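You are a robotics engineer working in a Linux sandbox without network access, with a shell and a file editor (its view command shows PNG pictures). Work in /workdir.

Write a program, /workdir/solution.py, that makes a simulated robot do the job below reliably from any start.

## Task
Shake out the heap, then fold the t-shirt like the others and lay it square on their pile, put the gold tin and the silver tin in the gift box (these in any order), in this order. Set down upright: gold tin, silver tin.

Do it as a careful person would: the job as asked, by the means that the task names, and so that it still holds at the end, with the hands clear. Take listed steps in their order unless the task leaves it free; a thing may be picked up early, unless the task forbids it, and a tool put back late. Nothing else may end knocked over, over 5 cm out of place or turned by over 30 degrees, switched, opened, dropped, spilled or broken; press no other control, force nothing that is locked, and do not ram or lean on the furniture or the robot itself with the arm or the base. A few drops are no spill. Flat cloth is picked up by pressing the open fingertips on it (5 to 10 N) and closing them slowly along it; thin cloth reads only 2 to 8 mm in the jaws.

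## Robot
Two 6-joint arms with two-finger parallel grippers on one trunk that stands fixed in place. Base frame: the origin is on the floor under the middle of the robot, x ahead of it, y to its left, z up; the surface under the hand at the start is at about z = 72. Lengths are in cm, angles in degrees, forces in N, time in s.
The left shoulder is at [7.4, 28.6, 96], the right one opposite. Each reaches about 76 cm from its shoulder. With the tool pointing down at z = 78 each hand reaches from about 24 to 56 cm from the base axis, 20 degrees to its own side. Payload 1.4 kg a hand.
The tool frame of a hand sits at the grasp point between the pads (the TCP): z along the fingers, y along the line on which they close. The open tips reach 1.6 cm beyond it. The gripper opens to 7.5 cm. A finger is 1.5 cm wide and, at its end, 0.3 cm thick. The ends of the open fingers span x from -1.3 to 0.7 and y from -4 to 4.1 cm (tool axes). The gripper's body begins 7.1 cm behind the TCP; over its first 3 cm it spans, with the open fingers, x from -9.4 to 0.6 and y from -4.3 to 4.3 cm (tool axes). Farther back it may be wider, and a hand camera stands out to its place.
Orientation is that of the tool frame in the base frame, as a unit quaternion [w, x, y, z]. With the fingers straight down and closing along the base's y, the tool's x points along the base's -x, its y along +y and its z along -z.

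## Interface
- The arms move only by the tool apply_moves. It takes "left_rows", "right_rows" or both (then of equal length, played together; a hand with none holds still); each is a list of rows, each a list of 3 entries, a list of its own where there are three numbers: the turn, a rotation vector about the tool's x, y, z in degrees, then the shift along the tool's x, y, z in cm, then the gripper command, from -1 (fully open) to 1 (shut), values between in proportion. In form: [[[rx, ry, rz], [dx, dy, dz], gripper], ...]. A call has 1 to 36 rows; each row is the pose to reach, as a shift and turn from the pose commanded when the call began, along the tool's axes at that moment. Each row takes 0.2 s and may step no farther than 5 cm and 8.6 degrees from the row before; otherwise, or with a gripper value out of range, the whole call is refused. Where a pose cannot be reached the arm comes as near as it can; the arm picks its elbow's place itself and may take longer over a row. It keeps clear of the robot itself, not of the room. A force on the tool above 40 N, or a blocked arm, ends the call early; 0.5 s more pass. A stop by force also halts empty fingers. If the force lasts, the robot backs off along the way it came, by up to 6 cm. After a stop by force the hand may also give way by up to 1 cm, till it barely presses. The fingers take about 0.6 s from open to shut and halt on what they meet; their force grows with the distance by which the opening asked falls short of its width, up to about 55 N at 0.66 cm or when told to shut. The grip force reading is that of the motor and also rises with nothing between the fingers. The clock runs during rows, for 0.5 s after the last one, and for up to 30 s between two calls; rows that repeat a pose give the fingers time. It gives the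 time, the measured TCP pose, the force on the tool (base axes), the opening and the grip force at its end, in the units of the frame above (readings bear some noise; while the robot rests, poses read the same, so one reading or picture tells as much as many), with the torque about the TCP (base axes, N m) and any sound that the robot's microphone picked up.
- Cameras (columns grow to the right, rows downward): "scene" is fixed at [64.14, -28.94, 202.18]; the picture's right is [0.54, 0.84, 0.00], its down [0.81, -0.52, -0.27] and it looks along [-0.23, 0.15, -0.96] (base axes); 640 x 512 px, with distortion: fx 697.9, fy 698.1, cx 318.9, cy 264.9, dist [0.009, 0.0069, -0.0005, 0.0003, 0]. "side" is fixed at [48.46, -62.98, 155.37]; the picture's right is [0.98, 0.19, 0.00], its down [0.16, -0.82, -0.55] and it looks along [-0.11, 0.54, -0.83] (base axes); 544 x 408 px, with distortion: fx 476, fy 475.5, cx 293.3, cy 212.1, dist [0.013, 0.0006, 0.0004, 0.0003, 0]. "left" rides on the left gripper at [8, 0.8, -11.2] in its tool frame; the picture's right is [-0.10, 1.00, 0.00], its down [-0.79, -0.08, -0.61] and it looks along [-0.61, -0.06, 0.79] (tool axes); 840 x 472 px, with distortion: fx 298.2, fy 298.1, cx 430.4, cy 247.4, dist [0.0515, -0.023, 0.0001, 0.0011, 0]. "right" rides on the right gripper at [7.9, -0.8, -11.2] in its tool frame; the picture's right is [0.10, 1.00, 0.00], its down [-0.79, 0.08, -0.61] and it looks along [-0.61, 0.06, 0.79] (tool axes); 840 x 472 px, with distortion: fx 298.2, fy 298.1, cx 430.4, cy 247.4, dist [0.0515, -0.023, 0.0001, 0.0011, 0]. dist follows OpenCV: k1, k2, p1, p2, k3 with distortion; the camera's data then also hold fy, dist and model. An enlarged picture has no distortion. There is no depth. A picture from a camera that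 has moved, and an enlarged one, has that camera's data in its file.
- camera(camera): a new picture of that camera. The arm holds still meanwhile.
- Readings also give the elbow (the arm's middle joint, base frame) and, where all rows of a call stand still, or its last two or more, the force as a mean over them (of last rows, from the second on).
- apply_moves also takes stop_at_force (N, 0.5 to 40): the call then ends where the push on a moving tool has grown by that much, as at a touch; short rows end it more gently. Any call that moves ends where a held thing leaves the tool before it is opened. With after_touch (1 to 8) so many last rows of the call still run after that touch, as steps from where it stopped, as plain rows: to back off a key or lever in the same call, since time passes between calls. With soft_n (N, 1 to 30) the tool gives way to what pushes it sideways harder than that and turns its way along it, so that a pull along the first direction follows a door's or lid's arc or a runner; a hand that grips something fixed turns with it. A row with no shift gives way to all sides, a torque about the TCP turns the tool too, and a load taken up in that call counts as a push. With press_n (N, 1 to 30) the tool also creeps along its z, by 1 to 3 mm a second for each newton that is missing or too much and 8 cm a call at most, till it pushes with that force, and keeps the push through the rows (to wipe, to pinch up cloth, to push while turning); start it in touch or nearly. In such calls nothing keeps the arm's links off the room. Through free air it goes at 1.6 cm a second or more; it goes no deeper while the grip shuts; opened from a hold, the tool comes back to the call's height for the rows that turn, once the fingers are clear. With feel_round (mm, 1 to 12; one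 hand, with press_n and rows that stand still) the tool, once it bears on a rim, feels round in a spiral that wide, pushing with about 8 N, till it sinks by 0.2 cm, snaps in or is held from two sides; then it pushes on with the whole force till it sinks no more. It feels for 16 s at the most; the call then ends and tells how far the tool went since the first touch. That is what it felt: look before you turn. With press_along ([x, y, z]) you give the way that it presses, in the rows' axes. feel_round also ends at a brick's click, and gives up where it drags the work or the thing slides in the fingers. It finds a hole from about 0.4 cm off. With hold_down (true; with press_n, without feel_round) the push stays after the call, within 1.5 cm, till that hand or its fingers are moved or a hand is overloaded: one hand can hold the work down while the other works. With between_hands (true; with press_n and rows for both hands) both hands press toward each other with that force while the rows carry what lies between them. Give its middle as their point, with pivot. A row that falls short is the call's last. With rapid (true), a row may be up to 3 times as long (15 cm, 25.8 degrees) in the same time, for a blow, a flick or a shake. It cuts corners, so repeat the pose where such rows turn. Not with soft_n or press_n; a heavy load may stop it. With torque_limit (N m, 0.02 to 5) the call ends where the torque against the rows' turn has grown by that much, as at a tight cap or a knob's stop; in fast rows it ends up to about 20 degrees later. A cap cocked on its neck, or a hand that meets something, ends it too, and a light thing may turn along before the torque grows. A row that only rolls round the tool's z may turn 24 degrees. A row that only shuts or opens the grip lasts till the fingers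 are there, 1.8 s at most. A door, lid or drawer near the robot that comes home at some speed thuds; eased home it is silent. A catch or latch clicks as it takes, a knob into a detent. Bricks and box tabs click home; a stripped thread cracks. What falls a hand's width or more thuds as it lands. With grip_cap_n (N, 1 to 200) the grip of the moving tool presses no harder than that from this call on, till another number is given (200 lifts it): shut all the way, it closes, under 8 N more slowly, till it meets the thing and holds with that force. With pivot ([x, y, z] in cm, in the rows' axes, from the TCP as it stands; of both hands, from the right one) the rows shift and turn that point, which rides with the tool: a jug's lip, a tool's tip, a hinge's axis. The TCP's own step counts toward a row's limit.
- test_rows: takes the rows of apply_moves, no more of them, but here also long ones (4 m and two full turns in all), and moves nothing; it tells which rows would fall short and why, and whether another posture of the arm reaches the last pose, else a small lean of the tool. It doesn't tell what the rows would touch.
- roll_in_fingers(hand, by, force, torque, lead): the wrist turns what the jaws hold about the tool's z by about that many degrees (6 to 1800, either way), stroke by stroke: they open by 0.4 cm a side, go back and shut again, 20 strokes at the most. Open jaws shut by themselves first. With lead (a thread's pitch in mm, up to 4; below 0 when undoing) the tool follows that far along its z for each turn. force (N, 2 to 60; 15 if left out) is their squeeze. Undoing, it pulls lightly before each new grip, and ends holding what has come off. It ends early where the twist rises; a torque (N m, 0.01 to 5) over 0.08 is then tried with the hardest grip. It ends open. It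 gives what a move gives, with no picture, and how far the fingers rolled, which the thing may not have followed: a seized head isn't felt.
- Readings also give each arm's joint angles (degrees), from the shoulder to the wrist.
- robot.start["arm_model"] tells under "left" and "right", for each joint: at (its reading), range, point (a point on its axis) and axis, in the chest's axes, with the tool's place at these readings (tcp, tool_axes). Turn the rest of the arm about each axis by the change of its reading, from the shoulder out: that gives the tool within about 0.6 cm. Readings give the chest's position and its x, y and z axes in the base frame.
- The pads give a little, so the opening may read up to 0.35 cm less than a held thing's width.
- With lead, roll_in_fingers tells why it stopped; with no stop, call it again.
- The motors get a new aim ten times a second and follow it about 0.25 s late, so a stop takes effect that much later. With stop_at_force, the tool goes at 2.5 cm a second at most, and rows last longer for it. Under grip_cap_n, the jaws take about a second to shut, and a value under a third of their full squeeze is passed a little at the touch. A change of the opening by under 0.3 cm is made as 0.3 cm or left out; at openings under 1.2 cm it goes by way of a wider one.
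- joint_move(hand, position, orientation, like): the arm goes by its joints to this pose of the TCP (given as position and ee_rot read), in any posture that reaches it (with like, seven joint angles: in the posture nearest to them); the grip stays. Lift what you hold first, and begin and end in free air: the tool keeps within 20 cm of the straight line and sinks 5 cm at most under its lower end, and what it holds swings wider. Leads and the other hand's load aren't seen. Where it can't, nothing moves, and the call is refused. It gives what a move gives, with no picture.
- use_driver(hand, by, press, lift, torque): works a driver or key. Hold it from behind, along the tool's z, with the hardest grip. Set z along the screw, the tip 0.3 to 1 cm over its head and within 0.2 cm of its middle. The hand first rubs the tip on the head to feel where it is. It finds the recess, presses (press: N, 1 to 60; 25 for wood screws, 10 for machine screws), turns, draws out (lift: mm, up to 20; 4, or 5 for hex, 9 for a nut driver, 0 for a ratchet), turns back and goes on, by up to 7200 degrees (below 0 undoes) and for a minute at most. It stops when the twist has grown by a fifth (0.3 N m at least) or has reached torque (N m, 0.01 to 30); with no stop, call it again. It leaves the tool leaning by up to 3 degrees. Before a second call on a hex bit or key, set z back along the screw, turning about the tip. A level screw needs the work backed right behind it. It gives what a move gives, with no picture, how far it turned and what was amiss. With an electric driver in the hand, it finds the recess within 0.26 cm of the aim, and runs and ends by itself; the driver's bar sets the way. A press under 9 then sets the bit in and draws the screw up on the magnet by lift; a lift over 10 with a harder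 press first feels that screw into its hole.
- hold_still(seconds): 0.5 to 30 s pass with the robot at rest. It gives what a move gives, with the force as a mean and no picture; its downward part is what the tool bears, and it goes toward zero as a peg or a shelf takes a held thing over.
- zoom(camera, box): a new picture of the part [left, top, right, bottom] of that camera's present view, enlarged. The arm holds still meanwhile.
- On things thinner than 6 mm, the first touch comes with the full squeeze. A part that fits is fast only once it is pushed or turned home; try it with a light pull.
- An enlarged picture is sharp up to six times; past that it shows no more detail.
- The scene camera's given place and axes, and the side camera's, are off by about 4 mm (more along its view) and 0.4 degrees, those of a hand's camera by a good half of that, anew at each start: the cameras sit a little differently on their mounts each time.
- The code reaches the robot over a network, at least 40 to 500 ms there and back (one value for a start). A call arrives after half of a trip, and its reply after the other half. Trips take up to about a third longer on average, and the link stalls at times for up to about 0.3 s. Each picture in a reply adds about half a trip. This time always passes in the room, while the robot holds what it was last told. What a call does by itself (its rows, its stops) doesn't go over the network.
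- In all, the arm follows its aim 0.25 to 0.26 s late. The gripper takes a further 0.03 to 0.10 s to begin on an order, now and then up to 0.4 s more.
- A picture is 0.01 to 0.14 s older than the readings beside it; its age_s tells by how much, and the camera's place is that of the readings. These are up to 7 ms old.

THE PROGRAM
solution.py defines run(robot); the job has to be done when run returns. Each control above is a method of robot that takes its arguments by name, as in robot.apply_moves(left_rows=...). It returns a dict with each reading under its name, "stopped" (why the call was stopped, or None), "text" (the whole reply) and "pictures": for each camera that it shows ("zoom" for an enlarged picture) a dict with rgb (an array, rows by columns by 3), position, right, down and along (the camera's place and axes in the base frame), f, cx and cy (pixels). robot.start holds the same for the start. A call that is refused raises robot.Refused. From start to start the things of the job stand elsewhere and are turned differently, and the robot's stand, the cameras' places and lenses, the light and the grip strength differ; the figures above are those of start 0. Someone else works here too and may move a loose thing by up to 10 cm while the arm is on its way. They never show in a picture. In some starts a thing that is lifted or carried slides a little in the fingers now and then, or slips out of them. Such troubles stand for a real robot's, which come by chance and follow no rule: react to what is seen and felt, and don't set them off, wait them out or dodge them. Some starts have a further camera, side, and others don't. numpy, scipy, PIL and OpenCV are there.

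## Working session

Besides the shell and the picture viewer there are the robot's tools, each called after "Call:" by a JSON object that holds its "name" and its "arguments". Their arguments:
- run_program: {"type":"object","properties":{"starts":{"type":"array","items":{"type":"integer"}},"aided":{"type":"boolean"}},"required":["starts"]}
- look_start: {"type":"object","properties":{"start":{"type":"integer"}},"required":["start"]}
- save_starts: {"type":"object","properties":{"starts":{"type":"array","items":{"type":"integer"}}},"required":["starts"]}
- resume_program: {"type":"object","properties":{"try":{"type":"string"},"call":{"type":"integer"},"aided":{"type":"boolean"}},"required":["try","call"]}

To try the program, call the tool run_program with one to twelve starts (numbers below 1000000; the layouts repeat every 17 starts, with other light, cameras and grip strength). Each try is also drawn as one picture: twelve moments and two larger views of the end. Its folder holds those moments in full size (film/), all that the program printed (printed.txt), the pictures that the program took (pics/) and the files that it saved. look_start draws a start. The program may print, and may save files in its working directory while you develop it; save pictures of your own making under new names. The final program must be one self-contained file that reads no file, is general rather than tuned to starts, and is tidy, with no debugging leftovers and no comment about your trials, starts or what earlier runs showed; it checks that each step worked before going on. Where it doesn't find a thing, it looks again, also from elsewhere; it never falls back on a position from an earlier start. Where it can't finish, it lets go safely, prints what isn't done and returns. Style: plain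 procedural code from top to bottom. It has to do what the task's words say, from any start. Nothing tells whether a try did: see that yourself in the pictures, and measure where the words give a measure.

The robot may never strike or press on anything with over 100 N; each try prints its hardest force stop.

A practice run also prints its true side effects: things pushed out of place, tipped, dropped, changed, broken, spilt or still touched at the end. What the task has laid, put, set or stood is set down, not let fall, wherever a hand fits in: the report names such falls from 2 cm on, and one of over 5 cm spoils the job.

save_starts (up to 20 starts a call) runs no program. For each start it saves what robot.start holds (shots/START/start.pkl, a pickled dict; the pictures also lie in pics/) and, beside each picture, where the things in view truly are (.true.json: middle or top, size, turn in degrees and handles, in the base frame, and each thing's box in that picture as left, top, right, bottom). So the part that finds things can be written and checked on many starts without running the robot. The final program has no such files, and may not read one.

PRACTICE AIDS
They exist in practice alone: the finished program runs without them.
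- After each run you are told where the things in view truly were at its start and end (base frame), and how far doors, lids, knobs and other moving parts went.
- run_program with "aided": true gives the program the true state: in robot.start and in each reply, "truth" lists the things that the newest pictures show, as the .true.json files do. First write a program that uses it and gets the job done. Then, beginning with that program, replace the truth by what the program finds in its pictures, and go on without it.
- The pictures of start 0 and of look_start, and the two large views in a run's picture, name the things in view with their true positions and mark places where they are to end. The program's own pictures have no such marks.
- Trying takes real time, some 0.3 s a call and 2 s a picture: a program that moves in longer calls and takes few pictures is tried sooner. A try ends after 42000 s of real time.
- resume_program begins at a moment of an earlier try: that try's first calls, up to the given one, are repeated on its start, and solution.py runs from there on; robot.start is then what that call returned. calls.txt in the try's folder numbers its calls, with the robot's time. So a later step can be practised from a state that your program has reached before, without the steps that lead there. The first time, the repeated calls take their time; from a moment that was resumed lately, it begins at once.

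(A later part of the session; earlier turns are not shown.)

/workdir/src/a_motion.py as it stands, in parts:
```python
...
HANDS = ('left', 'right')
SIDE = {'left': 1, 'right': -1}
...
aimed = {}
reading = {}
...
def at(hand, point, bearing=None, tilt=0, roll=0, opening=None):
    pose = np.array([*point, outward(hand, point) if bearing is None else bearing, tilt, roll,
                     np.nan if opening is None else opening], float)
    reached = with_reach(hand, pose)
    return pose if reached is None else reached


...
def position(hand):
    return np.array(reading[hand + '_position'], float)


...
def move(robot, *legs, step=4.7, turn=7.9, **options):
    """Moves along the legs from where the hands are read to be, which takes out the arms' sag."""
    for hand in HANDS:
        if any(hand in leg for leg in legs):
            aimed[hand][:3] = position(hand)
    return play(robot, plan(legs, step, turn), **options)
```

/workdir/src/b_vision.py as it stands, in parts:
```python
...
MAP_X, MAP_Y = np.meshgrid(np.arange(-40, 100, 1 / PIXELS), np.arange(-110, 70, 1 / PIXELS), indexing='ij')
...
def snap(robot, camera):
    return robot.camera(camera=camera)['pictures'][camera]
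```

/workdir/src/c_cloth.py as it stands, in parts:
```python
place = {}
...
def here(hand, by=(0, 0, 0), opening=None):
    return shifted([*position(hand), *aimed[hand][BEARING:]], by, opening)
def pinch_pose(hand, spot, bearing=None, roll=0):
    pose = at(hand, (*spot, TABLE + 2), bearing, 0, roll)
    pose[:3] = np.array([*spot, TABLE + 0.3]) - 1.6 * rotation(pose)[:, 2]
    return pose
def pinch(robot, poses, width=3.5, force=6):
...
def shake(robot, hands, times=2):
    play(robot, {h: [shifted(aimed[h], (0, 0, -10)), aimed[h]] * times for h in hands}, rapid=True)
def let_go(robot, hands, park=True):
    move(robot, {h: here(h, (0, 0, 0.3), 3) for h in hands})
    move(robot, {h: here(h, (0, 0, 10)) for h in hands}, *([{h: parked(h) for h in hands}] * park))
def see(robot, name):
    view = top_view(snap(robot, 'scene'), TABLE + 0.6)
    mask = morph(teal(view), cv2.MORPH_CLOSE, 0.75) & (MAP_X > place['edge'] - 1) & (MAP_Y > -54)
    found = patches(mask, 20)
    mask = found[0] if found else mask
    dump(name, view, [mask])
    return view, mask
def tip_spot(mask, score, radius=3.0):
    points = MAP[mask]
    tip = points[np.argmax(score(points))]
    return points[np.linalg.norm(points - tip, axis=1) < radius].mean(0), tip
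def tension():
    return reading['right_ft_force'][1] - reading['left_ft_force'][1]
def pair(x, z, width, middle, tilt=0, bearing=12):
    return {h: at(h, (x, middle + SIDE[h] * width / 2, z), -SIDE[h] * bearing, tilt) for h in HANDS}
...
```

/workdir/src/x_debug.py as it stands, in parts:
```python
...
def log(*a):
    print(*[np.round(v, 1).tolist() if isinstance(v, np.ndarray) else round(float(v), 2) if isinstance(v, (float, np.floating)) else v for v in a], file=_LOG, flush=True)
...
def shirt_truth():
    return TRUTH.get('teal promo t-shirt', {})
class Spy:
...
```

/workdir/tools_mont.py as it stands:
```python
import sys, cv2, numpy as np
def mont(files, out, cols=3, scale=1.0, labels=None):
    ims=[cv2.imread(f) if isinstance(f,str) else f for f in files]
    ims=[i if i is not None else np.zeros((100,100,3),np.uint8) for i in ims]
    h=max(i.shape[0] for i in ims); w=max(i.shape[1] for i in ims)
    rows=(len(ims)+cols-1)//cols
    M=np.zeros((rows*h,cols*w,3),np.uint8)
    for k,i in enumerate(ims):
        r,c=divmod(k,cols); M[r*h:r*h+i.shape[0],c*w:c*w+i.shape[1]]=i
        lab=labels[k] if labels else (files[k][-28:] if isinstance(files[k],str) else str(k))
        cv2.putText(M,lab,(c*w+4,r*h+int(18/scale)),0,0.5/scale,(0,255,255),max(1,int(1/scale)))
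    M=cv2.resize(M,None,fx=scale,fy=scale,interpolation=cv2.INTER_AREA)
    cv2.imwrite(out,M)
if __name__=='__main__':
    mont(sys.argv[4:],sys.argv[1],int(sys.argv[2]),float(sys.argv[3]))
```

```bash
cd /workdir; cat src/a_motion.py src/b_vision.py src/x_debug.py src/c_cloth.py src/e8.py
```

```text
import math

import cv2
import numpy as np
from scipy.spatial.transform import Rotation

TABLE = 72.0
HANDS = ('left', 'right')
SIDE = {'left': 1, 'right': -1}
OTHER = {'left': 'right', 'right': 'left'}
JOINT_LOW = (-148, -88, 2, -88, 2, -118)
JOINT_HIGH = (173, 118, 175, 88, 178, 118)
UPPER_ARM, FOREARM = 26.4, 25.22
JOINT_STIFFNESS = np.array([8000, 8000, 1000])  # shoulder, elbow, wrist in N cm per radian

# A hand's pose is [x, y, z, bearing, tilt, roll, opening]: the fingers lean by
# tilt from straight down toward the bearing; with roll 0 the jaws close level.
X, Y, Z, BEARING, TILT, ROLL, OPENING = range(7)
aimed = {}
reading = {}


class Failed(Exception):
    pass


# ---------------------------------------------------------------- geometry

def unit(degrees):
    return np.array([math.cos(math.radians(degrees)), math.sin(math.radians(degrees))])


def heading(v):
    return math.degrees(math.atan2(v[1], v[0]))


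def wrap(degrees, period=360.0):
    return (degrees + period / 2) % period - period / 2


def tool_axes(bearing, tilt, roll):
    cb, sb, ct, st, cr, sr = (f(math.radians(a)) for a in (bearing, tilt, roll) for f in (math.cos, math.sin))
    x, y = (-ct * cb, -ct * sb, -st), (-sb, cb, 0.0)
    return ([cr * a - sr * b for a, b in zip(x, y)], [cr * b + sr * a for a, b in zip(x, y)],
            [st * cb, st * sb, -ct])


def rotation(pose):
    return np.array(tool_axes(*pose[BEARING:OPENING])).T


def posture(hand, pose):
    """The joint angles at a pose in radians, and the cm left to the stretched arm."""
    side = SIDE[hand]
    x, _, z = tool_axes(*pose[BEARING:OPENING])
    wrist = [pose[i] - 4.4 * x[i] - 16.63 * z[i] - o for i, o in enumerate((6, 30 * side, 96))]
    swing = math.atan2(wrist[1], wrist[0])
    c, s = math.cos(swing), math.sin(swing)
    sideways = math.asin(max(-1, min(1, c * z[1] - s * z[0])))
    pitch = math.atan2(-z[2], c * z[0] + s * z[1])
    pitch += 2 * math.pi * (pitch < -math.pi / 2)
    out = math.hypot(wrist[0], wrist[1]) - 7.4 * math.cos(pitch) - 2
    up = wrist[2] + 7.4 * math.sin(pitch)
    spare = UPPER_ARM + FOREARM - math.hypot(out, up)
    span = min(max(math.hypot(out, up), 2.0), UPPER_ARM + FOREARM - 1e-6)
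    shoulder = math.atan2(out, up) - math.acos((UPPER_ARM ** 2 + span ** 2 - FOREARM ** 2) / (2 * UPPER_ARM * span))
    elbow = math.pi + 0.24 - math.acos((UPPER_ARM ** 2 + FOREARM ** 2 - span ** 2) / (2 * UPPER_ARM * FOREARM))
    x0 = (-math.sin(pitch) * c, -math.sin(pitch) * s, -math.cos(pitch))
    y0 = (z[1] * x0[2] - z[2] * x0[1], z[2] * x0[0] - z[0] * x0[2], z[0] * x0[1] - z[1] * x0[0])
    roll = math.atan2(sum(a * b for a, b in zip(x, y0)), sum(a * b for a, b in zip(x, x0)))
    return (-side * swing, shoulder, elbow, pitch - shoulder - elbow + math.pi / 2,
            math.pi / 2 + side * sideways, -side * roll), spare


def joint_margin(hand, pose):
    """Degrees left to the nearest joint limit or to the stretched arm."""
    joints, spare = posture(hand, pose)
    return min(5 * spare, *(min(math.degrees(q) - low, high - math.degrees(q))
                            for q, low, high in zip(joints, JOINT_LOW, JOINT_HIGH)))


def pressing(hand, pose, force):
    """The pose to command so that the soft arm stays at this one and presses down with that force."""
    (swing, shoulder, elbow, wrist, _, _), _ = posture(hand, pose)
    along = unit(-SIDE[hand] * math.degrees(swing))
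    tcp = np.array([(pose[:2] - (6, 30 * SIDE[hand])) @ along, pose[Z]])
    joints = np.cumsum([(2, 96), UPPER_ARM * np.array([math.sin(shoulder), math.cos(shoulder)]),
                        FOREARM * np.array([math.sin(shoulder + elbow - 0.24), math.cos(shoulder + elbow - 0.24)])], 0)
    arms = tcp - joints
    turns = force * arms[:, 0] / JOINT_STIFFNESS
    command = shifted(pose, (*(along * (turns @ arms[:, 1])), -turns @ arms[:, 0]))
    command[TILT] -= math.degrees(turns.sum())
    return command


def outward(hand, point):
    return heading((point[0] - 6, point[1] - 30 * SIDE[hand]))


def with_reach(hand, pose, margin=6):
    """The pose with the nearest tilt that the arm reaches, or None."""
    trial = [float(v) for v in pose]
    for change in range(0, 111, 2):
        for tilt in (pose[TILT] + change, pose[TILT] - change):
            trial[TILT] = tilt
            if -10 <= tilt <= 110 and joint_margin(hand, trial) > margin:
                return np.array(trial)
    return None


def at(hand, point, bearing=None, tilt=0, roll=0, opening=None):
    pose = np.array([*point, outward(hand, point) if bearing is None else bearing, tilt, roll,
                     np.nan if opening is None else opening], float)
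    reached = with_reach(hand, pose)
    return pose if reached is None else reached


def shifted(pose, by=(0, 0, 0), opening=None):
    pose = np.array(pose, float)
    pose[:3] += by
    if opening is not None:
        pose[OPENING] = opening
    return pose


# ------------------------------------------------------------------ motion

def position(hand):
    return np.array(reading[hand + '_position'], float)


def gap(hand):
    return reading[hand + '_grip_width']


def take_measured_pose(hand):
    w, x, y, z = reading[hand + '_ee_rot']
    axes = Rotation.from_quat([x, y, z, w]).as_matrix()
    tilt = math.degrees(math.acos(np.clip(-axes[2, 2], -1, 1)))
    bearing = heading(axes[:2, 2])
    plain = np.array(tool_axes(bearing, tilt, 0))
    roll = math.degrees(math.atan2(-axes[:, 0] @ plain[1], axes[:, 0] @ plain[0]))
    if tilt < 4:
        bearing, tilt, roll = heading(-axes[:2, 0]), 0, 0
    opening = aimed[hand][OPENING] if hand in aimed else gap(hand)
    aimed[hand] = np.array([*position(hand), bearing, tilt, roll, opening])


def play(robot, rows, **options):
    """Plays one pose a row for each hand; False if the rows were cut short."""
    count = len(next(iter(rows.values())))
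    for first in range(0, count, 36):
        arguments = {}
        for hand, poses in rows.items():
            base = rotation(aimed[hand]).T
            arguments[hand + '_rows'] = [
                [Rotation.from_matrix(base @ rotation(p)).as_rotvec(degrees=True).tolist(),
                 (base @ (p[:3] - aimed[hand][:3])).tolist(), float(np.clip(1 - p[OPENING] / 3.75, -1, 1))]
                for p in poses[first:first + 36]]
            aimed[hand] = poses[first:first + 36][-1].copy()
        reading.update(robot.apply_moves(**arguments, **options))
        astray = any(np.linalg.norm(position(hand) - aimed[hand][:3]) > 9 for hand in rows)
        if reading['stopped'] or astray:
            for hand in rows:
                turning = astray or np.abs(rows[hand][first] - aimed[hand])[BEARING:OPENING].max() > 1
                if turning:
                    take_measured_pose(hand)
                aimed[hand][:3] = position(hand)
            return False
    return True


def plan(legs, step, turn):
    """Rows along straight legs, each a dict of poses, with the tilt kept within reach."""
    hands = [hand for hand in HANDS if any(hand in leg for leg in legs)]
    now = {hand: aimed[hand] for hand in hands}
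    rows = {hand: [] for hand in hands}
    for leg in legs:
        goal = {hand: np.where(np.isnan(leg.get(hand, now[hand])), now[hand], leg.get(hand, now[hand]))
                for hand in hands}
        parts = 1 + int(max(np.abs((goal[h] - now[h])[:OPENING] / [3, 3, 3, 8, 8, 8]).max() for h in hands))
        tracks, effort = {}, np.zeros(parts)
        for hand in hands:
            track = np.linspace(now[hand], goal[hand], parts + 1)
            for pose in track[1:]:
                reached = with_reach(hand, pose, 3)
                if reached is not None:
                    pose[TILT] = reached[TILT]
            turns = Rotation.from_matrix([rotation(pose) for pose in track])
            effort = np.maximum(effort, np.maximum(np.linalg.norm(np.diff(track[:, :3], axis=0), axis=1) / step,
                                                   np.degrees((turns[:-1].inv() * turns[1:]).magnitude()) / turn))
            tracks[hand] = track
        effort = np.concatenate([[0], np.cumsum(effort + 1e-6)])
        moments = np.linspace(0, effort[-1], max(int(math.ceil(effort[-1])), leg.get('rows', 1)) + 1)[1:]
        for hand in hands:
            rows[hand] += list(np.stack([np.interp(moments, effort, column) for column in tracks[hand].T], 1))
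            now[hand] = tracks[hand][-1]
    return rows


def move(robot, *legs, step=4.7, turn=7.9, **options):
    """Moves along the legs from where the hands are read to be, which takes out the arms' sag."""
    for hand in HANDS:
        if any(hand in leg for leg in legs):
            aimed[hand][:3] = position(hand)
    return play(robot, plan(legs, step, turn), **options)


# ------------------------------------------------------------------ vision

PIXELS = 4
MAP_X, MAP_Y = np.meshgrid(np.arange(-40, 100, 1 / PIXELS), np.arange(-110, 70, 1 / PIXELS), indexing='ij')
MAP = np.stack([MAP_X, MAP_Y], -1).astype(np.float32)


def project(picture, points):
    offset = np.asarray(points, np.float32) - np.float32(picture['position'])
    depth = offset @ np.float32(picture['along'])
    depth = np.where(depth < 1, np.nan, depth)
    x, y = offset @ np.float32(picture['right']) / depth, offset @ np.float32(picture['down']) / depth
    k1, k2, p1, p2, k3 = picture.get('dist', (0, 0, 0, 0, 0))
    r2 = x * x + y * y
    scale = np.where(r2 > 3.2, np.nan, 1 + r2 * (k1 + r2 * (k2 + r2 * k3)))
    u = x * scale + 2 * p1 * x * y + p2 * (r2 + 2 * x * x)
    v = y * scale + p1 * (r2 + 2 * y * y) + 2 * p2 * x * y
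    return np.stack([picture['cx'] + picture['f'] * u, picture['cy'] + picture.get('fy', picture['f']) * v], -1)


def balanced(picture):
    """The colours scaled so that the light table is white."""
    rgb = cv2.GaussianBlur(picture['rgb'], (0, 0), 0.7).astype(np.float32)
    sample = rgb[::4, ::4].reshape(-1, 3)
    sample = sample[sample.min(1) > 0.6 * sample.max(1)]
    light = sample[sample.sum(1) >= np.percentile(sample.sum(1), 60)]
    return rgb / np.median(light, 0)


def top_view(picture, z):
    """The picture as a map of the level z; black where it shows nothing."""
    pixels = project(picture, np.dstack([MAP, np.full_like(MAP[..., 0], z)]))
    return cv2.remap(balanced(picture), np.nan_to_num(pixels, nan=-99).astype(np.float32), None, cv2.INTER_LINEAR)


def teal(rgb):
    r, g, b = rgb[..., 0], rgb[..., 1], rgb[..., 2]
    return (g - r > 0.18 * (g + r)) & (b > 0.8 * g) & (b < 1.2 * g) & (g > 0.05)


def disc(radius):
    size = 2 * int(round(radius * PIXELS)) + 1
    return cv2.getStructuringElement(cv2.MORPH_ELLIPSE, (size, size))


def morph(mask, operation, radius):
    return cv2.morphologyEx(mask.astype(np.uint8), operation, disc(radius)) > 0


def patches(mask, least):
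    """The connected patches of at least that area, largest first, with their holes filled."""
    outlines = cv2.findContours(mask.astype(np.uint8), cv2.RETR_EXTERNAL, cv2.CHAIN_APPROX_NONE)[0]
    outlines = [o for o in outlines if cv2.contourArea(o) >= least * PIXELS ** 2]
    return [cv2.drawContours(np.zeros(mask.shape, np.uint8), [o], -1, 1, -1) > 0
            for o in sorted(outlines, key=cv2.contourArea, reverse=True)]


def snap(robot, camera):
    return robot.camera(camera=camera)['pictures'][camera]


import os, time
START = int(os.getcwd().split('start')[-1].split('_')[0]) if 'start' in os.getcwd() else 0
_LOG = open('log.txt', 'w')
NCALL = [0]
TRUTH = {}
def log(*a):
    print(*[np.round(v, 1).tolist() if isinstance(v, np.ndarray) else round(float(v), 2) if isinstance(v, (float, np.floating)) else v for v in a], file=_LOG, flush=True)
def note_truth(r):
    for t in r.get('truth', []) if isinstance(r.get('truth'), list) else []:
        TRUTH[t['name']] = t
def shirt_truth():
    return TRUTH.get('teal promo t-shirt', {})
class Spy:
    def __init__(s, robot):
        s.robot = robot; s.start = robot.start; s.Refused = robot.Refused; s.t0 = time.time(); note_truth(robot.start)
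    def __getattr__(s, name):
        def call(**k):
            import sys
            f = sys._getframe(1); names = []
            while f and f.f_code.co_name != 'run':
                if f.f_code.co_name not in ('play', 'move', 'snap', '<listcomp>', '<dictcomp>'): names.append(f.f_code.co_name)
                f = f.f_back
            r = getattr(s.robot, name)(**k); NCALL[0] += 1; note_truth(r)
            tag = '%d %s' % (NCALL[0], '<'.join(names[:2]))
            if name == 'apply_moves':
                parts = []
                for h in HANDS:
                    if h + '_rows' in k:
                        w, x, y, z = r[h + '_ee_rot']
                        e = np.degrees((Rotation.from_quat([x, y, z, w]).inv() * Rotation.from_matrix(rotation(aimed[h]))).magnitude())
                        parts.append('%s %s b%.0f t%.0f err%s %.0fdeg F%s w%.2f' % (h[0], np.round(aimed[h][:3], 1).tolist(), aimed[h][3], aimed[h][4], np.round(np.array(r[h + '_position']) - aimed[h][:3], 1).tolist(), e, r[h + '_ft_force'], r[h + '_grip_width']))
                log(tag, 't=%.1f' % r['time'], 'real %.0f' % (time.time() - s.t0), 'n', len(k.get('left_rows') or k.get('right_rows')), r['stopped'] or '', ' | '.join(parts))
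                extra = [l for l in r['text'].split('\n') if not l.startswith(('time', 'left_', 'right_', 'chest', 'truth')) and 'joints allow' not in l]
                if extra: log('    TEXT', ' | '.join(extra)[:500])
            else:
                t = shirt_truth()
                log(tag, name, k.get('camera', ''), *([np.array(t['own_corners']).round().astype(int).tolist(), 'neck', t.get('neck'), 'open', t.get('lies_open')] if t and k.get('camera') == 'scene' and 'own_corners' in t else []))
            return r
        return call
def dump(name, view, masks=(), points=(), box=(10, 95, -75, 45)):
    im = np.clip(view * 215, 0, 255).astype(np.uint8)[:, :, ::-1].copy()
    for m, c in zip(masks, ((0, 255, 255), (255, 0, 255), (0, 128, 255))):
        cv2.drawContours(im, cv2.findContours(m.astype(np.uint8), cv2.RETR_LIST, cv2.CHAIN_APPROX_NONE)[0], -1, c, 1)
    px = lambda p: (int((p[1] + 110) * PIXELS), int((p[0] + 40) * PIXELS))
    for p in points: cv2.circle(im, px(p), 4, (0, 0, 255), -1)
    t = shirt_truth()
    if 'own_corners' in t:
        for i, p in enumerate(t['own_corners']): cv2.circle(im, px(p), 3, (255, 128, 0) if i < 2 else (255, 255, 255), -1)
        if t.get('neck'): cv2.circle(im, px(t['neck']), 3, (0, 255, 0), -1)
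    a, b = px((box[0], box[2])), px((box[1], box[3]))
    cv2.imwrite('v_%03d_%s.png' % (NCALL[0], name), im[a[1]:b[1], a[0]:b[0]][::-1, ::-1])


place = {}
def parked(hand, opening=None):
    return at(hand, (28, 40, 100) if hand == 'left' else (22, -54, 100), opening=opening)
def here(hand, by=(0, 0, 0), opening=None):
    return shifted([*position(hand), *aimed[hand][BEARING:]], by, opening)
def pinch_pose(hand, spot, bearing=None, roll=0):
    pose = at(hand, (*spot, TABLE + 2), bearing, 0, roll)
    pose[:3] = np.array([*spot, TABLE + 0.3]) - 1.6 * rotation(pose)[:, 2]
    return pose
def pinch(robot, poses, width=3.5, force=6):
    move(robot, {h: shifted(p, (0, 0, 9), width) for h, p in poses.items()},
         {h: shifted(p, (0, 0, 4), width) for h, p in poses.items()})
    pressed = {h: shifted(pressing(h, p, force), opening=width) for h, p in poses.items()}
    move(robot, {h: shifted(p, opening=width) for h, p in poses.items()}, pressed, pressed,
         {**{h: shifted(p, opening=1.4) for h, p in pressed.items()}, 'rows': 3},
         {h: shifted(p, opening=0) for h, p in pressed.items()},
         {h: shifted(p, (0, 0, 2), 0) for h, p in poses.items()}, step=2.5)
    return all(gap(h) > 0.08 for h in poses)
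def shake(robot, hands, times=2):
    play(robot, {h: [shifted(aimed[h], (0, 0, -10)), aimed[h]] * times for h in hands}, rapid=True)
def let_go(robot, hands, park=True):
    move(robot, {h: here(h, (0, 0, 0.3), 3) for h in hands})
    move(robot, {h: here(h, (0, 0, 10)) for h in hands}, *([{h: parked(h) for h in hands}] * park))
def see(robot, name):
    view = top_view(snap(robot, 'scene'), TABLE + 0.6)
    mask = morph(teal(view), cv2.MORPH_CLOSE, 0.75) & (MAP_X > place['edge'] - 1) & (MAP_Y > -54)
    found = patches(mask, 20)
    mask = found[0] if found else mask
    dump(name, view, [mask])
    return view, mask
def tip_spot(mask, score, radius=3.0):
    points = MAP[mask]
    tip = points[np.argmax(score(points))]
    return points[np.linalg.norm(points - tip, axis=1) < radius].mean(0), tip
def tension():
    return reading['right_ft_force'][1] - reading['left_ft_force'][1]
def pair(x, z, width, middle, tilt=0, bearing=12):
    return {h: at(h, (x, middle + SIDE[h] * width / 2, z), -SIDE[h] * bearing, tilt) for h in HANDS}
def stretch(robot, width, z, middle, x=46):
    move(robot, {h: here(h, (0, 0, 6)) for h in HANDS}, pair(x, z, width - 2, middle))
    for k in range(7):
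        width = position('left')[1] - position('right')[1]
        if tension() > 6: break
        move(robot, pair(x, z, width + 3, middle))
    log('stretched', width, tension())
    shake(robot, HANDS)
    return width
def which(p):
    c = np.array(shirt_truth()['own_corners']); d = np.linalg.norm(c[:, :2] - p[:2], axis=1)
    return int(d.argmin()), round(float(d.min()), 1)


def apart(): return float(np.linalg.norm(position('left') - position('right')))
def run(robot):
    robot = Spy(robot); reading.update(robot.start); place['edge'] = 33
    aimed['left'] = np.array([34, 7.7, 76, -12, 0, 0, 0.]); aimed['right'] = np.array([34, -45.7, 76, 12, 0, 0, 0.])
    move(robot, pair(28, 75.5, 48, -19))
    let_go(robot, HANDS)
    view, mask = see(robot, 'sleeves')
    spots = {h: tip_spot(mask, lambda p: p[:, 0] + SIDE[h] * p[:, 1], 3.5)[0] for h in HANDS}
    if not pinch(robot, {h: pinch_pose(h, s) for h, s in spots.items()}): return
    middle = -19; width = apart() + 1
    move(robot, {h: here(h, (-4, 0, 12)) for h in HANDS}, pair(48, 126, width, middle))
    shake(robot, HANDS)
    snap(robot, 'side'); snap(robot, 'scene')
    move(robot, pair(60, 122, width, middle), {**pair(60, 122, width, middle), 'rows': 3})
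    move(robot, pair(60, 116, width, middle), pair(28, 84, width, middle), step=4)
    see(robot, 'hemheld'); snap(robot, 'side')
    move(robot, pair(28, 78, width, middle))
    let_go(robot, ['right'])
    view, mask = see(robot, 'top'); snap(robot, 'side')
    neck = shirt_truth()['neck']
    band = mask & (np.abs(MAP_Y - neck[1] - 13) < 1)
    spot = np.array([MAP_X[band].max() - 1.7, neck[1] + 13]); log('spot', spot)
    if not pinch(robot, {'right': pinch_pose('right', spot)}): return
    width = 42
    move(robot, {h: here(h, (0, 0, 10)) for h in HANDS}, pair(44, 124, width - 2, middle))
    move(robot, pair(44, 124, width, middle)); log('tension', tension(), apart())
    shake(robot, HANDS)
    snap(robot, 'side'); snap(robot, 'scene')
    move(robot, pair(36, 120, width, middle), {**pair(36, 120, width, middle), 'rows': 3})
    move(robot, pair(36, 113, width, middle), pair(63, 86, width, middle), pair(63, 79, width, middle), step=4)
    let_go(robot, HANDS)
    see(robot, 'side'); snap(robot, 'side')
    print(shirt_truth().get('lies_open'))
```

```bash
cd /workdir; cat vm.py mk.sh; ls runs/011_start11 runs/011_start11/pics runs/008_start11 | head -80; cat runs/012_start11/log.txt; python3 -c "
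import json,glob
t=json.load(open(sorted(glob.glob('shots/11/pics/*scene*.true.json'))[0]))
for x in (t if isinstance(t,list) else t.get('things',t)): print(x)
"
```

```text
import sys,glob,numpy as np,cv2
from tools_mont import mont
run=sys.argv[1]; pat=sys.argv[2]; cols=int(sys.argv[3]); sc=float(sys.argv[4]); starts=sys.argv[5:]
ds=sorted(glob.glob(f'runs/{run}_start*'),key=lambda d:int(d.split('start')[-1].split('_')[0]))
if starts: ds=[d for d in ds if d.split('start')[-1] in starts]
fs=[];lab=[]
for d in ds:
    f=sorted(x for p in pat.split(',') for x in glob.glob(d+'/'+p))
    fs+=f; lab+=[d.split('start')[-1]+' '+x.split('/')[-1][:-4] for x in f]
mont(fs,'tmp/m.png',cols,sc,lab); print(len(fs))
#!/bin/sh
cd /workdir; cat src/a_motion.py src/b_vision.py src/x_debug.py src/c_cloth.py "$@" > solution.py; python3 -m py_compile solution.py
runs/008_start11:
calls.txt
film
film.png
log.txt
pics
printed.txt
solution.py
v_010_heap.png
v_017_strip.png
v_025_strip.png
v_033_strip.png
v_053_diag.png
v_073_side.png

runs/011_start11:
calls.txt
film
film.png
log.txt
pics
printed.txt
solution.py
v_003_sleeves.png
v_020_side.png

runs/011_start11/pics:
095_scene.json
095_scene.png
107_side.json
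107_side.png
108_scene.json
108_scene.png
115_scene.json
115_scene.png
116_side.json
116_side.png
1  t=136.1 real 16 n 2  l [28.0, 5.0, 75.5] b-12 t0 err[-1.0, 1.1, -1.2] 1deg F[1.4, -2.2, -0.8] w0.29 | r [28.0, -43.0, 75.5] b12 t0 err[-1.5, -0.2, -1.7] 3deg F[1.5, 0.1, -0.7] w0.26
2 let_go t=136.9 real 27 n 1  l [27.0, 6.1, 74.6] b-12 t0 err[-0.0, 0.5, -0.1] 1deg F[1.7, -0.9, -1.7] w2.99 | r [26.5, -43.2, 74.1] b12 t0 err[-0.0, -0.6, 0.1] 2deg F[0.1, -0.5, -1.2] w2.94
3 let_go t=140.0 real 52 n 12  l [28.0, 40.0, 100.0] b24 t0 err[0.0, -0.6, 1.0] 2deg F[-1.6, -0.5, -1.0] w2.99 | r [22.0, -54.0, 100.0] b-56 t0 err[0.5, -0.5, 0.3] 1deg F[-0.9, 1.6, -2.1] w2.94
4 see camera scene [[19, -35, 0], [22, -6, 5], [41, 1, 1], [44, -35, 1]] neck [47.6, -17.3, 0.4] open 0.43
5 pinch t=143.2 real 78 n 13 stopped in row 12 (left hand): the arm was blocked (arm near the other arm); the commanded pose is now the measured one l [32.5, -6.9, 77.9] b-54 t0 err[-0.2, 5.1, 5.7] 9deg F[1.3, -1.4, -0.6] w3.59 | r [32.4, -22.6, 77.9] b16 t0 err[-1.3, -3.1, 7.0] 6deg F[1.3, 1.0, -0.4] w3.56
    TEXT stops so far: 1 | stopped in row 12 (left hand): the arm was blocked (arm near the other arm); the commanded pose is now the measured one
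6 pinch t=144.9 real 90 n 13  l [32.5, -6.9, 75.9] b-54 t0 err[0.4, 1.0, 0.2] 2deg F[-0.8, 2.0, -0.4] w3.59 | r [32.4, -22.6, 75.9] b16 t0 err[-0.2, -0.7, 0.7] 2deg F[0.1, -0.7, 1.3] w3.56
    TEXT left hand out of reach, approached as far as the arm can: row 5 (row 5: the arm would meet the other arm; short by 1.2 cm and 1.0 degrees) | right hand out of reach, approached as far as the arm can: row 5 (row 5: the arm would meet the other arm; short by 2.2 cm and 1.0 degrees) | stops so far: 1
7  t=148.8 real 119 n 16  l [48.0, -9.8, 126.0] b-12 t88 err[-0.4, 0.0, -0.3] 1deg F[-2.0, 3.6, -1.5] w0.00 | r [48.0, -28.2, 126.0] b12 t62 err[-0.6, -0.6, -0.4] 1deg F[-0.3, 0.6, -1.7] w0.00
    TEXT stops so far: 1
8 shake t=150.4 real 131 n 4  l [48.0, -9.8, 126.0] b-12 t88 err[-0.3, -0.1, -0.6] 2deg F[0.0, 1.2, -0.7] w0.00 | r [48.0, -28.2, 126.0] b12 t62 err[-0.6, -0.6, -0.2] 2deg F[-0.6, -0.5, -0.2] w0.00
    TEXT stops so far: 1
9  camera side
10  camera scene [[19, -35, 0], [22, -6, 5], [41, 1, 1], [44, -35, 1]] neck [47.6, -17.3, 0.4] open 0.43
11  t=152.7 real 150 n 6  l [60.0, -9.8, 122.0] b-12 t100 err[-0.2, 0.5, -0.1] 2deg F[-0.8, 0.9, -0.6] w0.00 | r [60.0, -28.2, 122.0] b12 t68 err[-0.1, -0.6, -0.7] 2deg F[-0.1, -0.3, -0.8] w0.00
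    TEXT stops so far: 1
12  t=156.2 real 174 n 14  l [28.0, -9.8, 84.0] b-12 t0 err[0.9, -0.9, 0.9] 2deg F[1.4, -1.0, 1.1] w0.00 | r [28.0, -28.2, 84.0] b12 t0 err[0.9, 1.4, 0.8] 2deg F[2.1, 0.0, 0.5] w0.00
    TEXT stops so far: 1
13 see camera scene [[19, -35, 0], [22, -6, 5], [41, 1, 1], [44, -35, 1]] neck [47.6, -17.3, 0.4] open 0.43
14  camera side
15  t=157.8 real 187 n 2  l [28.0, -9.8, 78.0] b-12 t0 err[-0.1, 0.3, -0.2] 2deg F[1.0, -0.5, 0.5] w0.00 | r [28.0, -28.2, 78.0] b12 t0 err[-0.1, 0.4, -0.1] 2deg F[-0.9, -0.7, 0.0] w0.00
    TEXT stops so far: 1
16 let_go t=159.2 real 199 n 1  r [27.8, -27.9, 78.2] b12 t0 err[-0.0, -0.1, -0.3] 2deg F[-0.8, -0.2, 0.4] w2.99
    TEXT stops so far: 1
17 let_go t=162.2 real 222 n 12  r [22.0, -54.0, 100.0] b-56 t0 err[-0.9, -0.3, -0.3] 1deg F[-0.1, -0.2, 0.1] w2.99
    TEXT stops so far: 1
18 see camera scene [[19, -35, 0], [22, -6, 5], [41, 1, 1], [44, -35, 1]] neck [47.6, -17.3, 0.4] open 0.43
19  camera side
{'name': 'teal promo t-shirt', 'centre': [56.3, -47.1, 75.6], 'corners': [[67.7, -46.1, 72.5], [59.3, -37.3, 72.2], [46.2, -53.4, 73.0], [53.8, -57.8, 73.2]], 'top_z': 85.1, 'own_corners': [[55.9, -54.5, 72.3], [54.2, -45.9, 74.0], [66.4, -45.6, 72.1], [48.6, -52.5, 72.1]], 'lies_open': 0.17, 'neck': [61.1, -37.8, 72.3], 'box': [475, 40, 625, 164]}
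{'name': 'gold tin', 'centre': [42.8, -5.8, 75.3], 'size': [4.1, 4.1, 5.8], 'yaw': -90.0, 'tilt': 0, 'foot_top_z': [72.4, 78.2], 'box': [260, 234, 293, 270]}
{'name': 'gift box', 'top': [56.3, -9.4, 72.8], 'size': [11.6, 11.6], 'yaw': -90.0}
{'name': 'silver tin', 'centre': [42.8, -13.2, 75.3], 'size': [4.1, 4.1, 5.8], 'yaw': -90.0, 'tilt': 0, 'foot_top_z': [72.4, 78.2], 'box': [315, 223, 346, 260]}
{'name': 'barcode reader clear key', 'centre': [41.6, 18.8, 76.3], 'handles': [[41.6, 18.8, 76.5]], 'moves': 'slides', 'axis': [0.0, 0.0, -1.0], 'now': -0.0, 'shut_open': [0.0, 0.2]}
{'name': 'barcode reader power key', 'centre': [43.0, 21.2, 76.3], 'handles': [[43.0, 21.2, 76.5]], 'moves': 'slides', 'axis': [0.0, 0.0, -1.0], 'now': -0.0, 'shut_open': [0.0, 0.2], 'box': [71, 279, 79, 287]}
{'name': 'barcode reader', 'centre': [44.0, 19.0, 74.2], 'size': [15.1, 6.2, 4.4], 'yaw': -30.0, 'tilt': 0, 'foot_top_z': [72.0, 76.4], 'box': [61, 219, 141, 329]}
{'name': 'gift tray', 'centre': [50.3, -9.5, 72.5], 'size': [15.0, 27.0, 1.1], 'yaw': -90.0, 'tilt': 0, 'foot_top_z': [72.0, 73.1], 'box': [228, 101, 364, 301]}
{'name': 'gift box', 'centre': [56.3, -9.4, 74.9], 'size': [12.5, 12.5, 5.0], 'yaw': -90.0, 'tilt': 0, 'foot_top_z': [72.4, 77.4], 'box': [233, 99, 339, 210]}
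```

```bash
cd /workdir; python3 - <<'E'
from tools_mont import mont
mont(['runs/011_start11/pics/095_scene.png','runs/011_start11/pics/107_side.png','runs/011_start11/pics/115_scene.png','runs/011_start11/pics/116_side.png'],'tmp/m.png',2,1.0,['a','b','c','d'])
E
```

```text
(no output)
```

View /workdir/tmp/m.png

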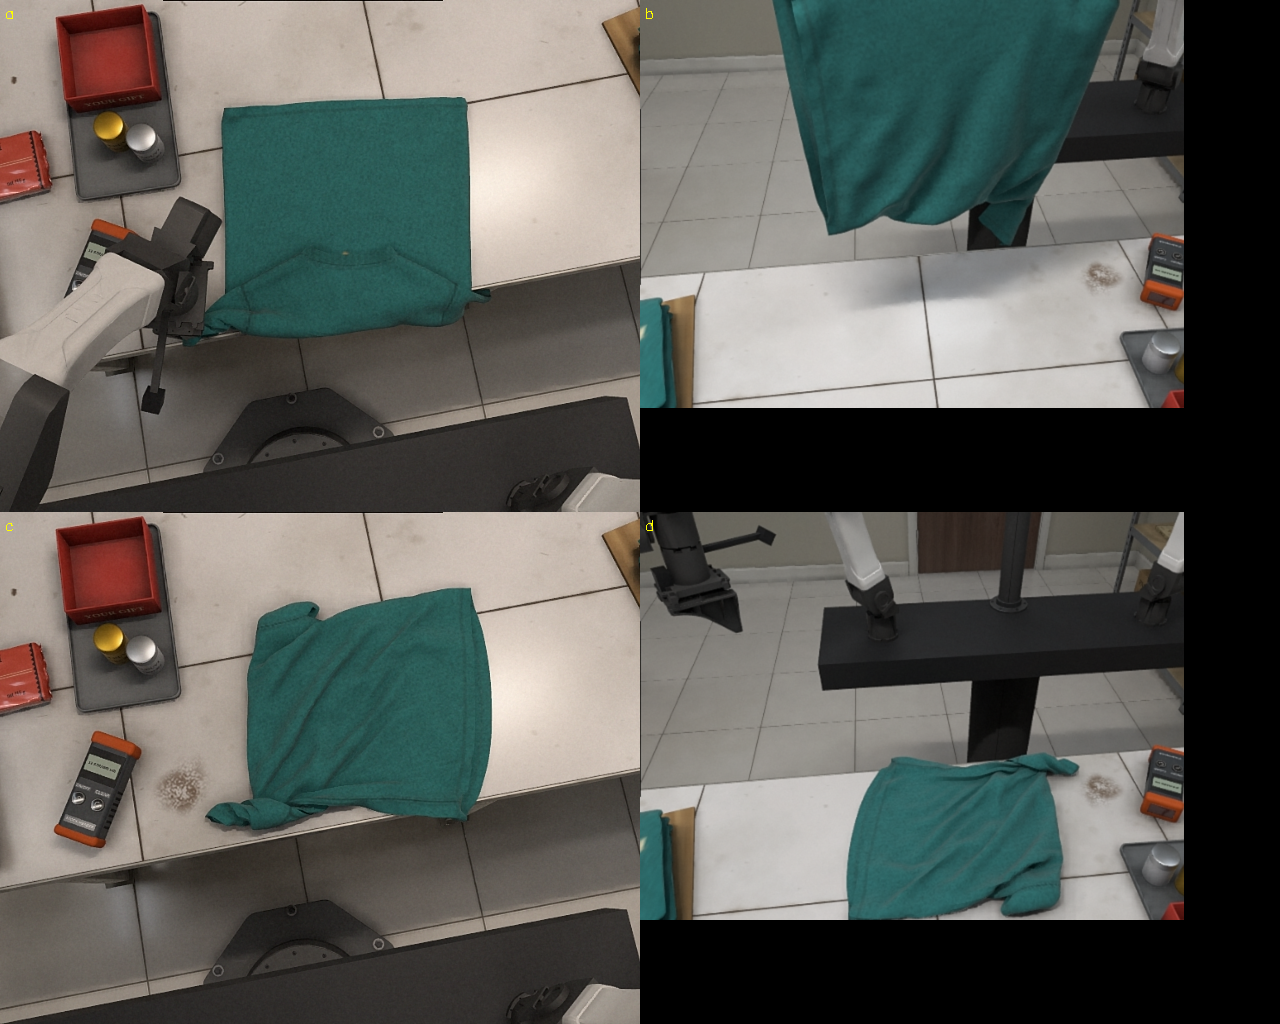

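View /workdir/start0/pics/000_scene.png

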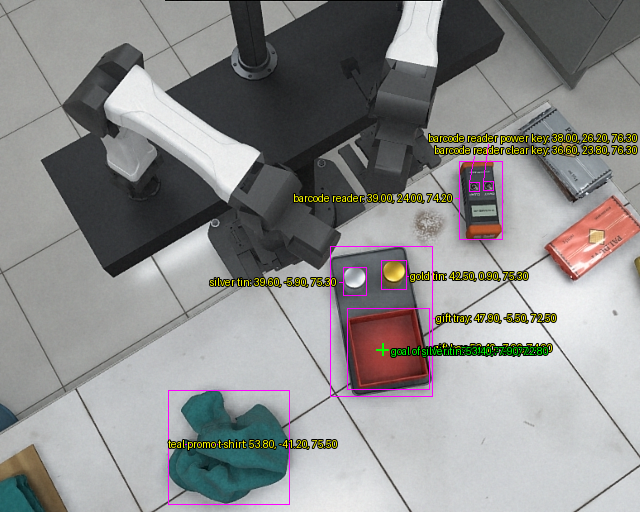

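```bash
cd /workdir
cat > src/e9.py <<'E'


def apart(): return float(np.linalg.norm(position('left') - position('right')))
def run(robot):
    robot = Spy(robot); reading.update(robot.start); place['edge'] = 33
    aimed['left'] = np.array([34, 7.7, 76, -12, 0, 0, 0.]); aimed['right'] = np.array([34, -45.7, 76, 12, 0, 0, 0.])
    move(robot, pair(29, 86, 51, -17), pair(38, 80, 48, -17), pair(39, 76, 48, -17))
    let_go(robot, HANDS)
    view, mask = see(robot, 'sleeves')
    spots = {h: tip_spot(mask, lambda p: p[:, 0] + 0.6 * SIDE[h] * p[:, 1], 4)[0] for h in HANDS}
    log('spots', *spots.values())
    if not pinch(robot, {h: pinch_pose(h, s) for h, s in spots.items()}, 3): return
    middle = -17; width = apart() + 1
    move(robot, {h: here(h, (0, 0, 10)) for h in HANDS}, pair(54, 124, width, middle))
    log('tension', tension(), apart())
    shake(robot, HANDS)
    snap(robot, 'side')
    move(robot, pair(62, 121, width, middle), {**pair(62, 121, width, middle), 'rows': 2}, pair(28, 90, width, middle), step=4)
    see(robot, 'hemheld'); snap(robot, 'side')
    move(robot, pair(28, 96, width, middle))
    view, mask = see(robot, 'hemheld2')
    move(robot, {'right': at('right', (38, middle - width / 2 + 2, 79), 12)})
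    let_go(robot, ['right'])
    view, mask = see(robot, 'top'); snap(robot, 'side')
    neck = shirt_truth()['neck']
    band = mask & (np.abs(MAP_Y - neck[1] - 11) < 1)
    spot = np.array([MAP_X[band].max() - 1.7, neck[1] + 11]); log('spot', spot)
    if not pinch(robot, {'right': pinch_pose('right', spot)}, 3): return
    width = 41
    move(robot, {h: here(h, (0, 0, 10)) for h in HANDS}, pair(48, 122, width - 2, middle))
    move(robot, pair(50, 122, width, middle)); log('tension', tension(), apart())
    shake(robot, HANDS)
    snap(robot, 'side')
    move(robot, pair(62, 118, width, middle), {**pair(62, 118, width, middle), 'rows': 2}, pair(30, 84, width, middle), step=4)
    see(robot, 'side'); snap(robot, 'side')
    print(shirt_truth().get('lies_open'))
E
./mk.sh src/e9.py; cat dry.py | head -40
```

```text
"""dry run: a fake robot that only checks rows and reach"""
import sys,os,pickle,json,runpy,numpy as np
from kin import *
st=int(sys.argv[1]); os.makedirs(f'tmp/dry_start{st}',exist_ok=True)
S=pickle.load(open(f'shots/{st%17}/start.pkl','rb'))
S['truth']=[t for c in S['pictures'] for t in json.load(open(f'shots/{st%17}/pics/000_{c}.true.json'))['things']]
class Robot:
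    class Refused(Exception): pass
    def __init__(s):
        s.start=S; s.t=0; s.n=0; s.P={h:(np.array(S[h+'_position']),quat2R(S[h+'_ee_rot'])) for h in('left','right')}
    def reply(s):
        r=dict(S); r['time']=s.t; r['stopped']=None; r['text']=''
        for h,(p,R) in s.P.items():
            q=Rot.from_matrix(R).as_quat(); r[h+'_position']=p.round(2).tolist(); r[h+'_ee_rot']=[q[3],*q[:3]]; r[h+'_grip_width']=0.3
        r['right_ft_force']=[0,9,0]
        return r
    def apply_moves(s,rapid=False,**k):
        s.n+=1
        for h in('left','right'):
            rows=k.get(h+'_rows')
            if not rows: continue
            assert len(rows)<=36
            a=(np.zeros(3),Rot.identity()); f=3 if rapid else 1; p,R=s.P[h]; bad=[]
            for rv,d,g in rows:
                b=(np.array(d),Rot.from_rotvec(rv,degrees=True))
                assert np.linalg.norm(b[0]-a[0])<=5*f and np.degrees((a[1].inv()*b[1]).magnitude())<=8.6*f and -1<=g<=1,(h,a[0],b[0],g,np.degrees((a[1].inv()*b[1]).magnitude()))
                a=b
                if margin(h,p+R@a[0],R@a[1].as_matrix())<0: bad.append(np.round(p+R@a[0]).tolist())
            if bad: print('call',s.n,'unreachable',h,len(bad),bad[0],bad[-1])
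            s.P[h]=(p+R@a[0],R@a[1].as_matrix()); n=len(rows)
        s.t+=.2*n+.8
        return s.reply()
    def camera(s,camera): s.t+=.4; s.n+=1; return {'pictures':{camera:S['pictures'][camera]}}
    def zoom(s,camera,box): s.n+=1; return {'pictures':{'zoom':S['pictures'][camera]}}
src=os.path.abspath('solution.py'); os.chdir(f'tmp/dry_start{st}')
R=Robot(); runpy.run_path(src)['run'](R); print('time',R.t)
```

Call:
{"name": "resume_program", "arguments": {"try": "008_start11", "call": 70, "aided": true}}

```text
start 11: the program crashed; ended at 172 s after 19 calls; force stops 0; side effects: promo tee is still touched; picture: runs/013_start11/film.png
truly, at the start (base frame, cm): teal promo t-shirt middle [56.3, -47.1, 75.6], its own corners (two of the hem, then the upper outer ends) [[55.9, -54.5, 72.3], [54.2, -45.9, 74.0], [66.4, -45.6, 72.1], [48.6, -52.5, 72.1]], the middle of its top edge [61.1, -37.8, 72.3], 17% lying open; gold tin middle [42.8, -5.8, 75.3], turned -90.0 degrees; gift box top [56.3, -9.4, 72.8], turned -90.0 degrees; silver tin middle [42.8, -13.2, 75.3], turned -90.0 degrees; barcode reader clear key middle [41.6, 18.8, 76.3], slid to -0.0 (shut 0.0, open 0.2); barcode reader power key middle [43.0, 21.2, 76.3], slid to -0.0 (shut 0.0, open 0.2); barcode reader middle [44.0, 19.0, 74.2], turned -30.0 degrees; gift tray middle [50.3, -9.5, 72.5], turned -90.0 degrees; gift box middle [56.3, -9.4, 74.9], turned -90.0 degrees
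truly, at the end (base frame, cm): teal promo t-shirt middle [27.2, 1.0, 62.3], its own corners (two of the hem, then the upper outer ends) [[31.8, 3.0, 62.6], [28.7, 0.7, 92.7], [33.9, 0.5, 57.0], [31.9, -5.4, 37.3]], the middle of its top edge [21.6, 8.7, 45.7], 13% lying open; gold tin middle [63.8, 13.8, 75.3], turned -94.0 degrees; gift box top [74.9, 13.0, 72.8], turned -92.0 degrees; silver tin middle [61.4, 9.6, 75.3], turned -91.0 degrees; barcode reader clear key middle [41.6, 18.8, 76.3], slid to -0.0 (shut 0.0, open 0.2); barcode reader power key middle [43.0, 21.2, 76.3], slid to -0.0 (shut 0.0, open 0.2); barcode reader middle [44.0, 19.0, 74.2], turned -30.0 degrees; folded teal t-shirt middle [56.3, -74.2, 77.8], turned -77.0 degrees
truly, parts that move: barcode reader clear key slides from 0 (shut) to 2 (open) mm: -0 at the start, -0 to -0 on the way, -0 at the end; barcode reader power key slides from 0 (shut) to 2 (open) mm: -0 at the start, -0 to -0 on the way, -0 at the end
Traceback (most recent call last):
  File "solution.py", line 399, in run
    spot = np.array([MAP_X[band].max() - 1.7, neck[1] + 11]); log('spot', spot)
                     ~~~~~~~~~~~~~~~^^
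ValueError: zero-size array to reduction operation maximum which has no identity
```

```bash
cd /workdir; cut -c1-260 runs/013_start11/log.txt; python3 vm.py 013 'v_*.png' 4 0.8; python3 - <<'E'
from tools_mont import mont
import glob
fs=sorted(glob.glob('runs/013_start11/pics/*.png')); print(fs)
mont(fs,'tmp/m.png',3,0.7,[f[-13:] for f in fs])
E
```

```text
1  t=137.1 real 35 n 7  l [39.0, 7.0, 76.0] b-12 t0 err[-1.3, 0.8, -0.6] 1deg F[-1.3, -0.5, 0.3] w0.29 | r [39.0, -41.0, 76.0] b12 t0 err[-1.6, -0.6, -1.2] 2deg F[-0.6, 0.2, 0.5] w0.26
2 let_go t=137.9 real 50 n 1  l [37.7, 7.8, 75.7] b-12 t0 err[0.1, 0.5, -0.2] 1deg F[0.5, -0.2, -1.1] w2.99 | r [37.4, -41.6, 75.1] b12 t0 err[0.3, -0.5, -0.1] 1deg F[-1.4, -0.3, -0.3] w2.94
3 let_go t=141.1 real 74 n 12  l [28.0, 40.0, 100.0] b24 t0 err[0.3, -0.3, 0.3] 2deg F[0.0, 0.6, -1.3] w2.99 | r [22.0, -54.0, 100.0] b-56 t0 err[0.4, -0.3, -0.3] 1deg F[-0.4, 0.9, -1.3] w2.94
4 see camera scene [[52, -34, 72], [51, 0, 73], [38, 9, 73], [38, -42, 73]] neck [31.2, -16.4, 69.9] open 0.48
spots [49.900001525878906, -2.200000047683716] [50.400001525878906, -33.0]
5 pinch t=145.0 real 78 n 13  l [49.5, -2.0, 77.8] b-36 t16 err[0.6, 0.5, 0.6] 1deg F[0.0, 0.9, 0.3] w2.99 | r [50.4, -33.0, 77.9] b-4 t0 err[-0.1, 0.1, 1.0] 1deg F[-2.3, 0.4, 0.0] w2.94
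6 pinch t=153.7 real 188 n 11  l [49.5, -2.0, 75.8] b-36 t16 err[-0.1, 0.0, -1.3] 1deg F[0.7, -0.9, 2.3] w0.26 | r [50.4, -33.0, 75.9] b-4 t0 err[-0.6, 0.4, -1.7] 2deg F[-0.3, 0.8, -0.3] w0.29
7  t=156.9 real 219 n 12  l [54.0, -1.2, 124.0] b-12 t80 err[-0.4, -1.0, -0.3] 1deg F[-2.7, 1.4, -3.2] w0.26 | r [54.0, -32.8, 124.0] b12 t66 err[0.4, -0.5, 0.6] 1deg F[-2.2, 1.2, -2.8] w0.29
tension -0.2 31.2
8 shake t=159.1 real 233 n 4  l [54.0, -1.2, 124.0] b-12 t80 err[-0.5, -1.1, 0.4] 1deg F[-1.8, 1.6, -3.0] w0.26 | r [54.0, -32.8, 124.0] b12 t66 err[0.2, -0.2, 1.8] 1deg F[-1.2, 0.8, -1.4] w0.29
9  camera side
10  t=163.5 real 270 n 17  l [28.0, -1.2, 90.0] b-12 t0 err[0.6, -0.0, 0.4] 2deg F[-0.1, -1.7, 0.6] w0.26 | r [28.0, -32.8, 90.0] b12 t0 err[0.5, 0.3, -0.5] 2deg F[-1.4, 1.3, -0.8] w0.29
11 see camera scene [[30, -32, 88], [30, 0, 88], [57, 3, 74], [49, -36, 72]] neck [62.5, -17.0, 72.2] open 0.66
12  camera side
13  t=165.0 real 290 n 2  l [28.0, -1.2, 96.0] b-12 t0 err[-0.3, 0.2, -1.4] 1deg F[0.7, -3.0, -1.0] w0.26 | r [28.0, -32.8, 96.0] b12 t0 err[-0.3, 0.2, -0.6] 2deg F[-0.6, 0.9, -0.1] w0.29
14 see camera scene [[29, -32, 94], [29, 0, 93], [50, 4, 74], [44, -37, 72]] neck [56.5, -16.8, 72.2] open 0.59
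15  t=167.0 real 313 n 5  r [38.0, -30.8, 79.0] b12 t0 err[-0.8, 0.3, 0.7] 3deg F[-2.3, 2.8, 1.1] w0.31
16 let_go t=168.3 real 328 n 1  r [37.2, -30.5, 80.0] b12 t0 err[0.3, -0.5, -0.2] 1deg F[0.1, 0.6, 0.8] w2.99
17 let_go t=171.4 real 365 n 12  r [22.0, -54.0, 100.0] b-56 t0 err[0.7, -0.3, -0.3] 1deg F[-0.8, 1.1, -1.9] w2.99
18 see camera scene [[32, 1, 62], [29, 1, 93], [34, -2, 57], [32, -9, 38]] neck [23.7, 7.3, 45.5] open 0.12
19  camera side
4
['runs/013_start11/pics/096_scene.png', 'runs/013_start11/pics/102_side.png', 'runs/013_start11/pics/105_scene.png', 'runs/013_start11/pics/106_side.png', 'runs/013_start11/pics/108_scene.png', 'runs/013_start11/pics/112_scene.png', 'runs/013_start11/pics/113_side.png']
```

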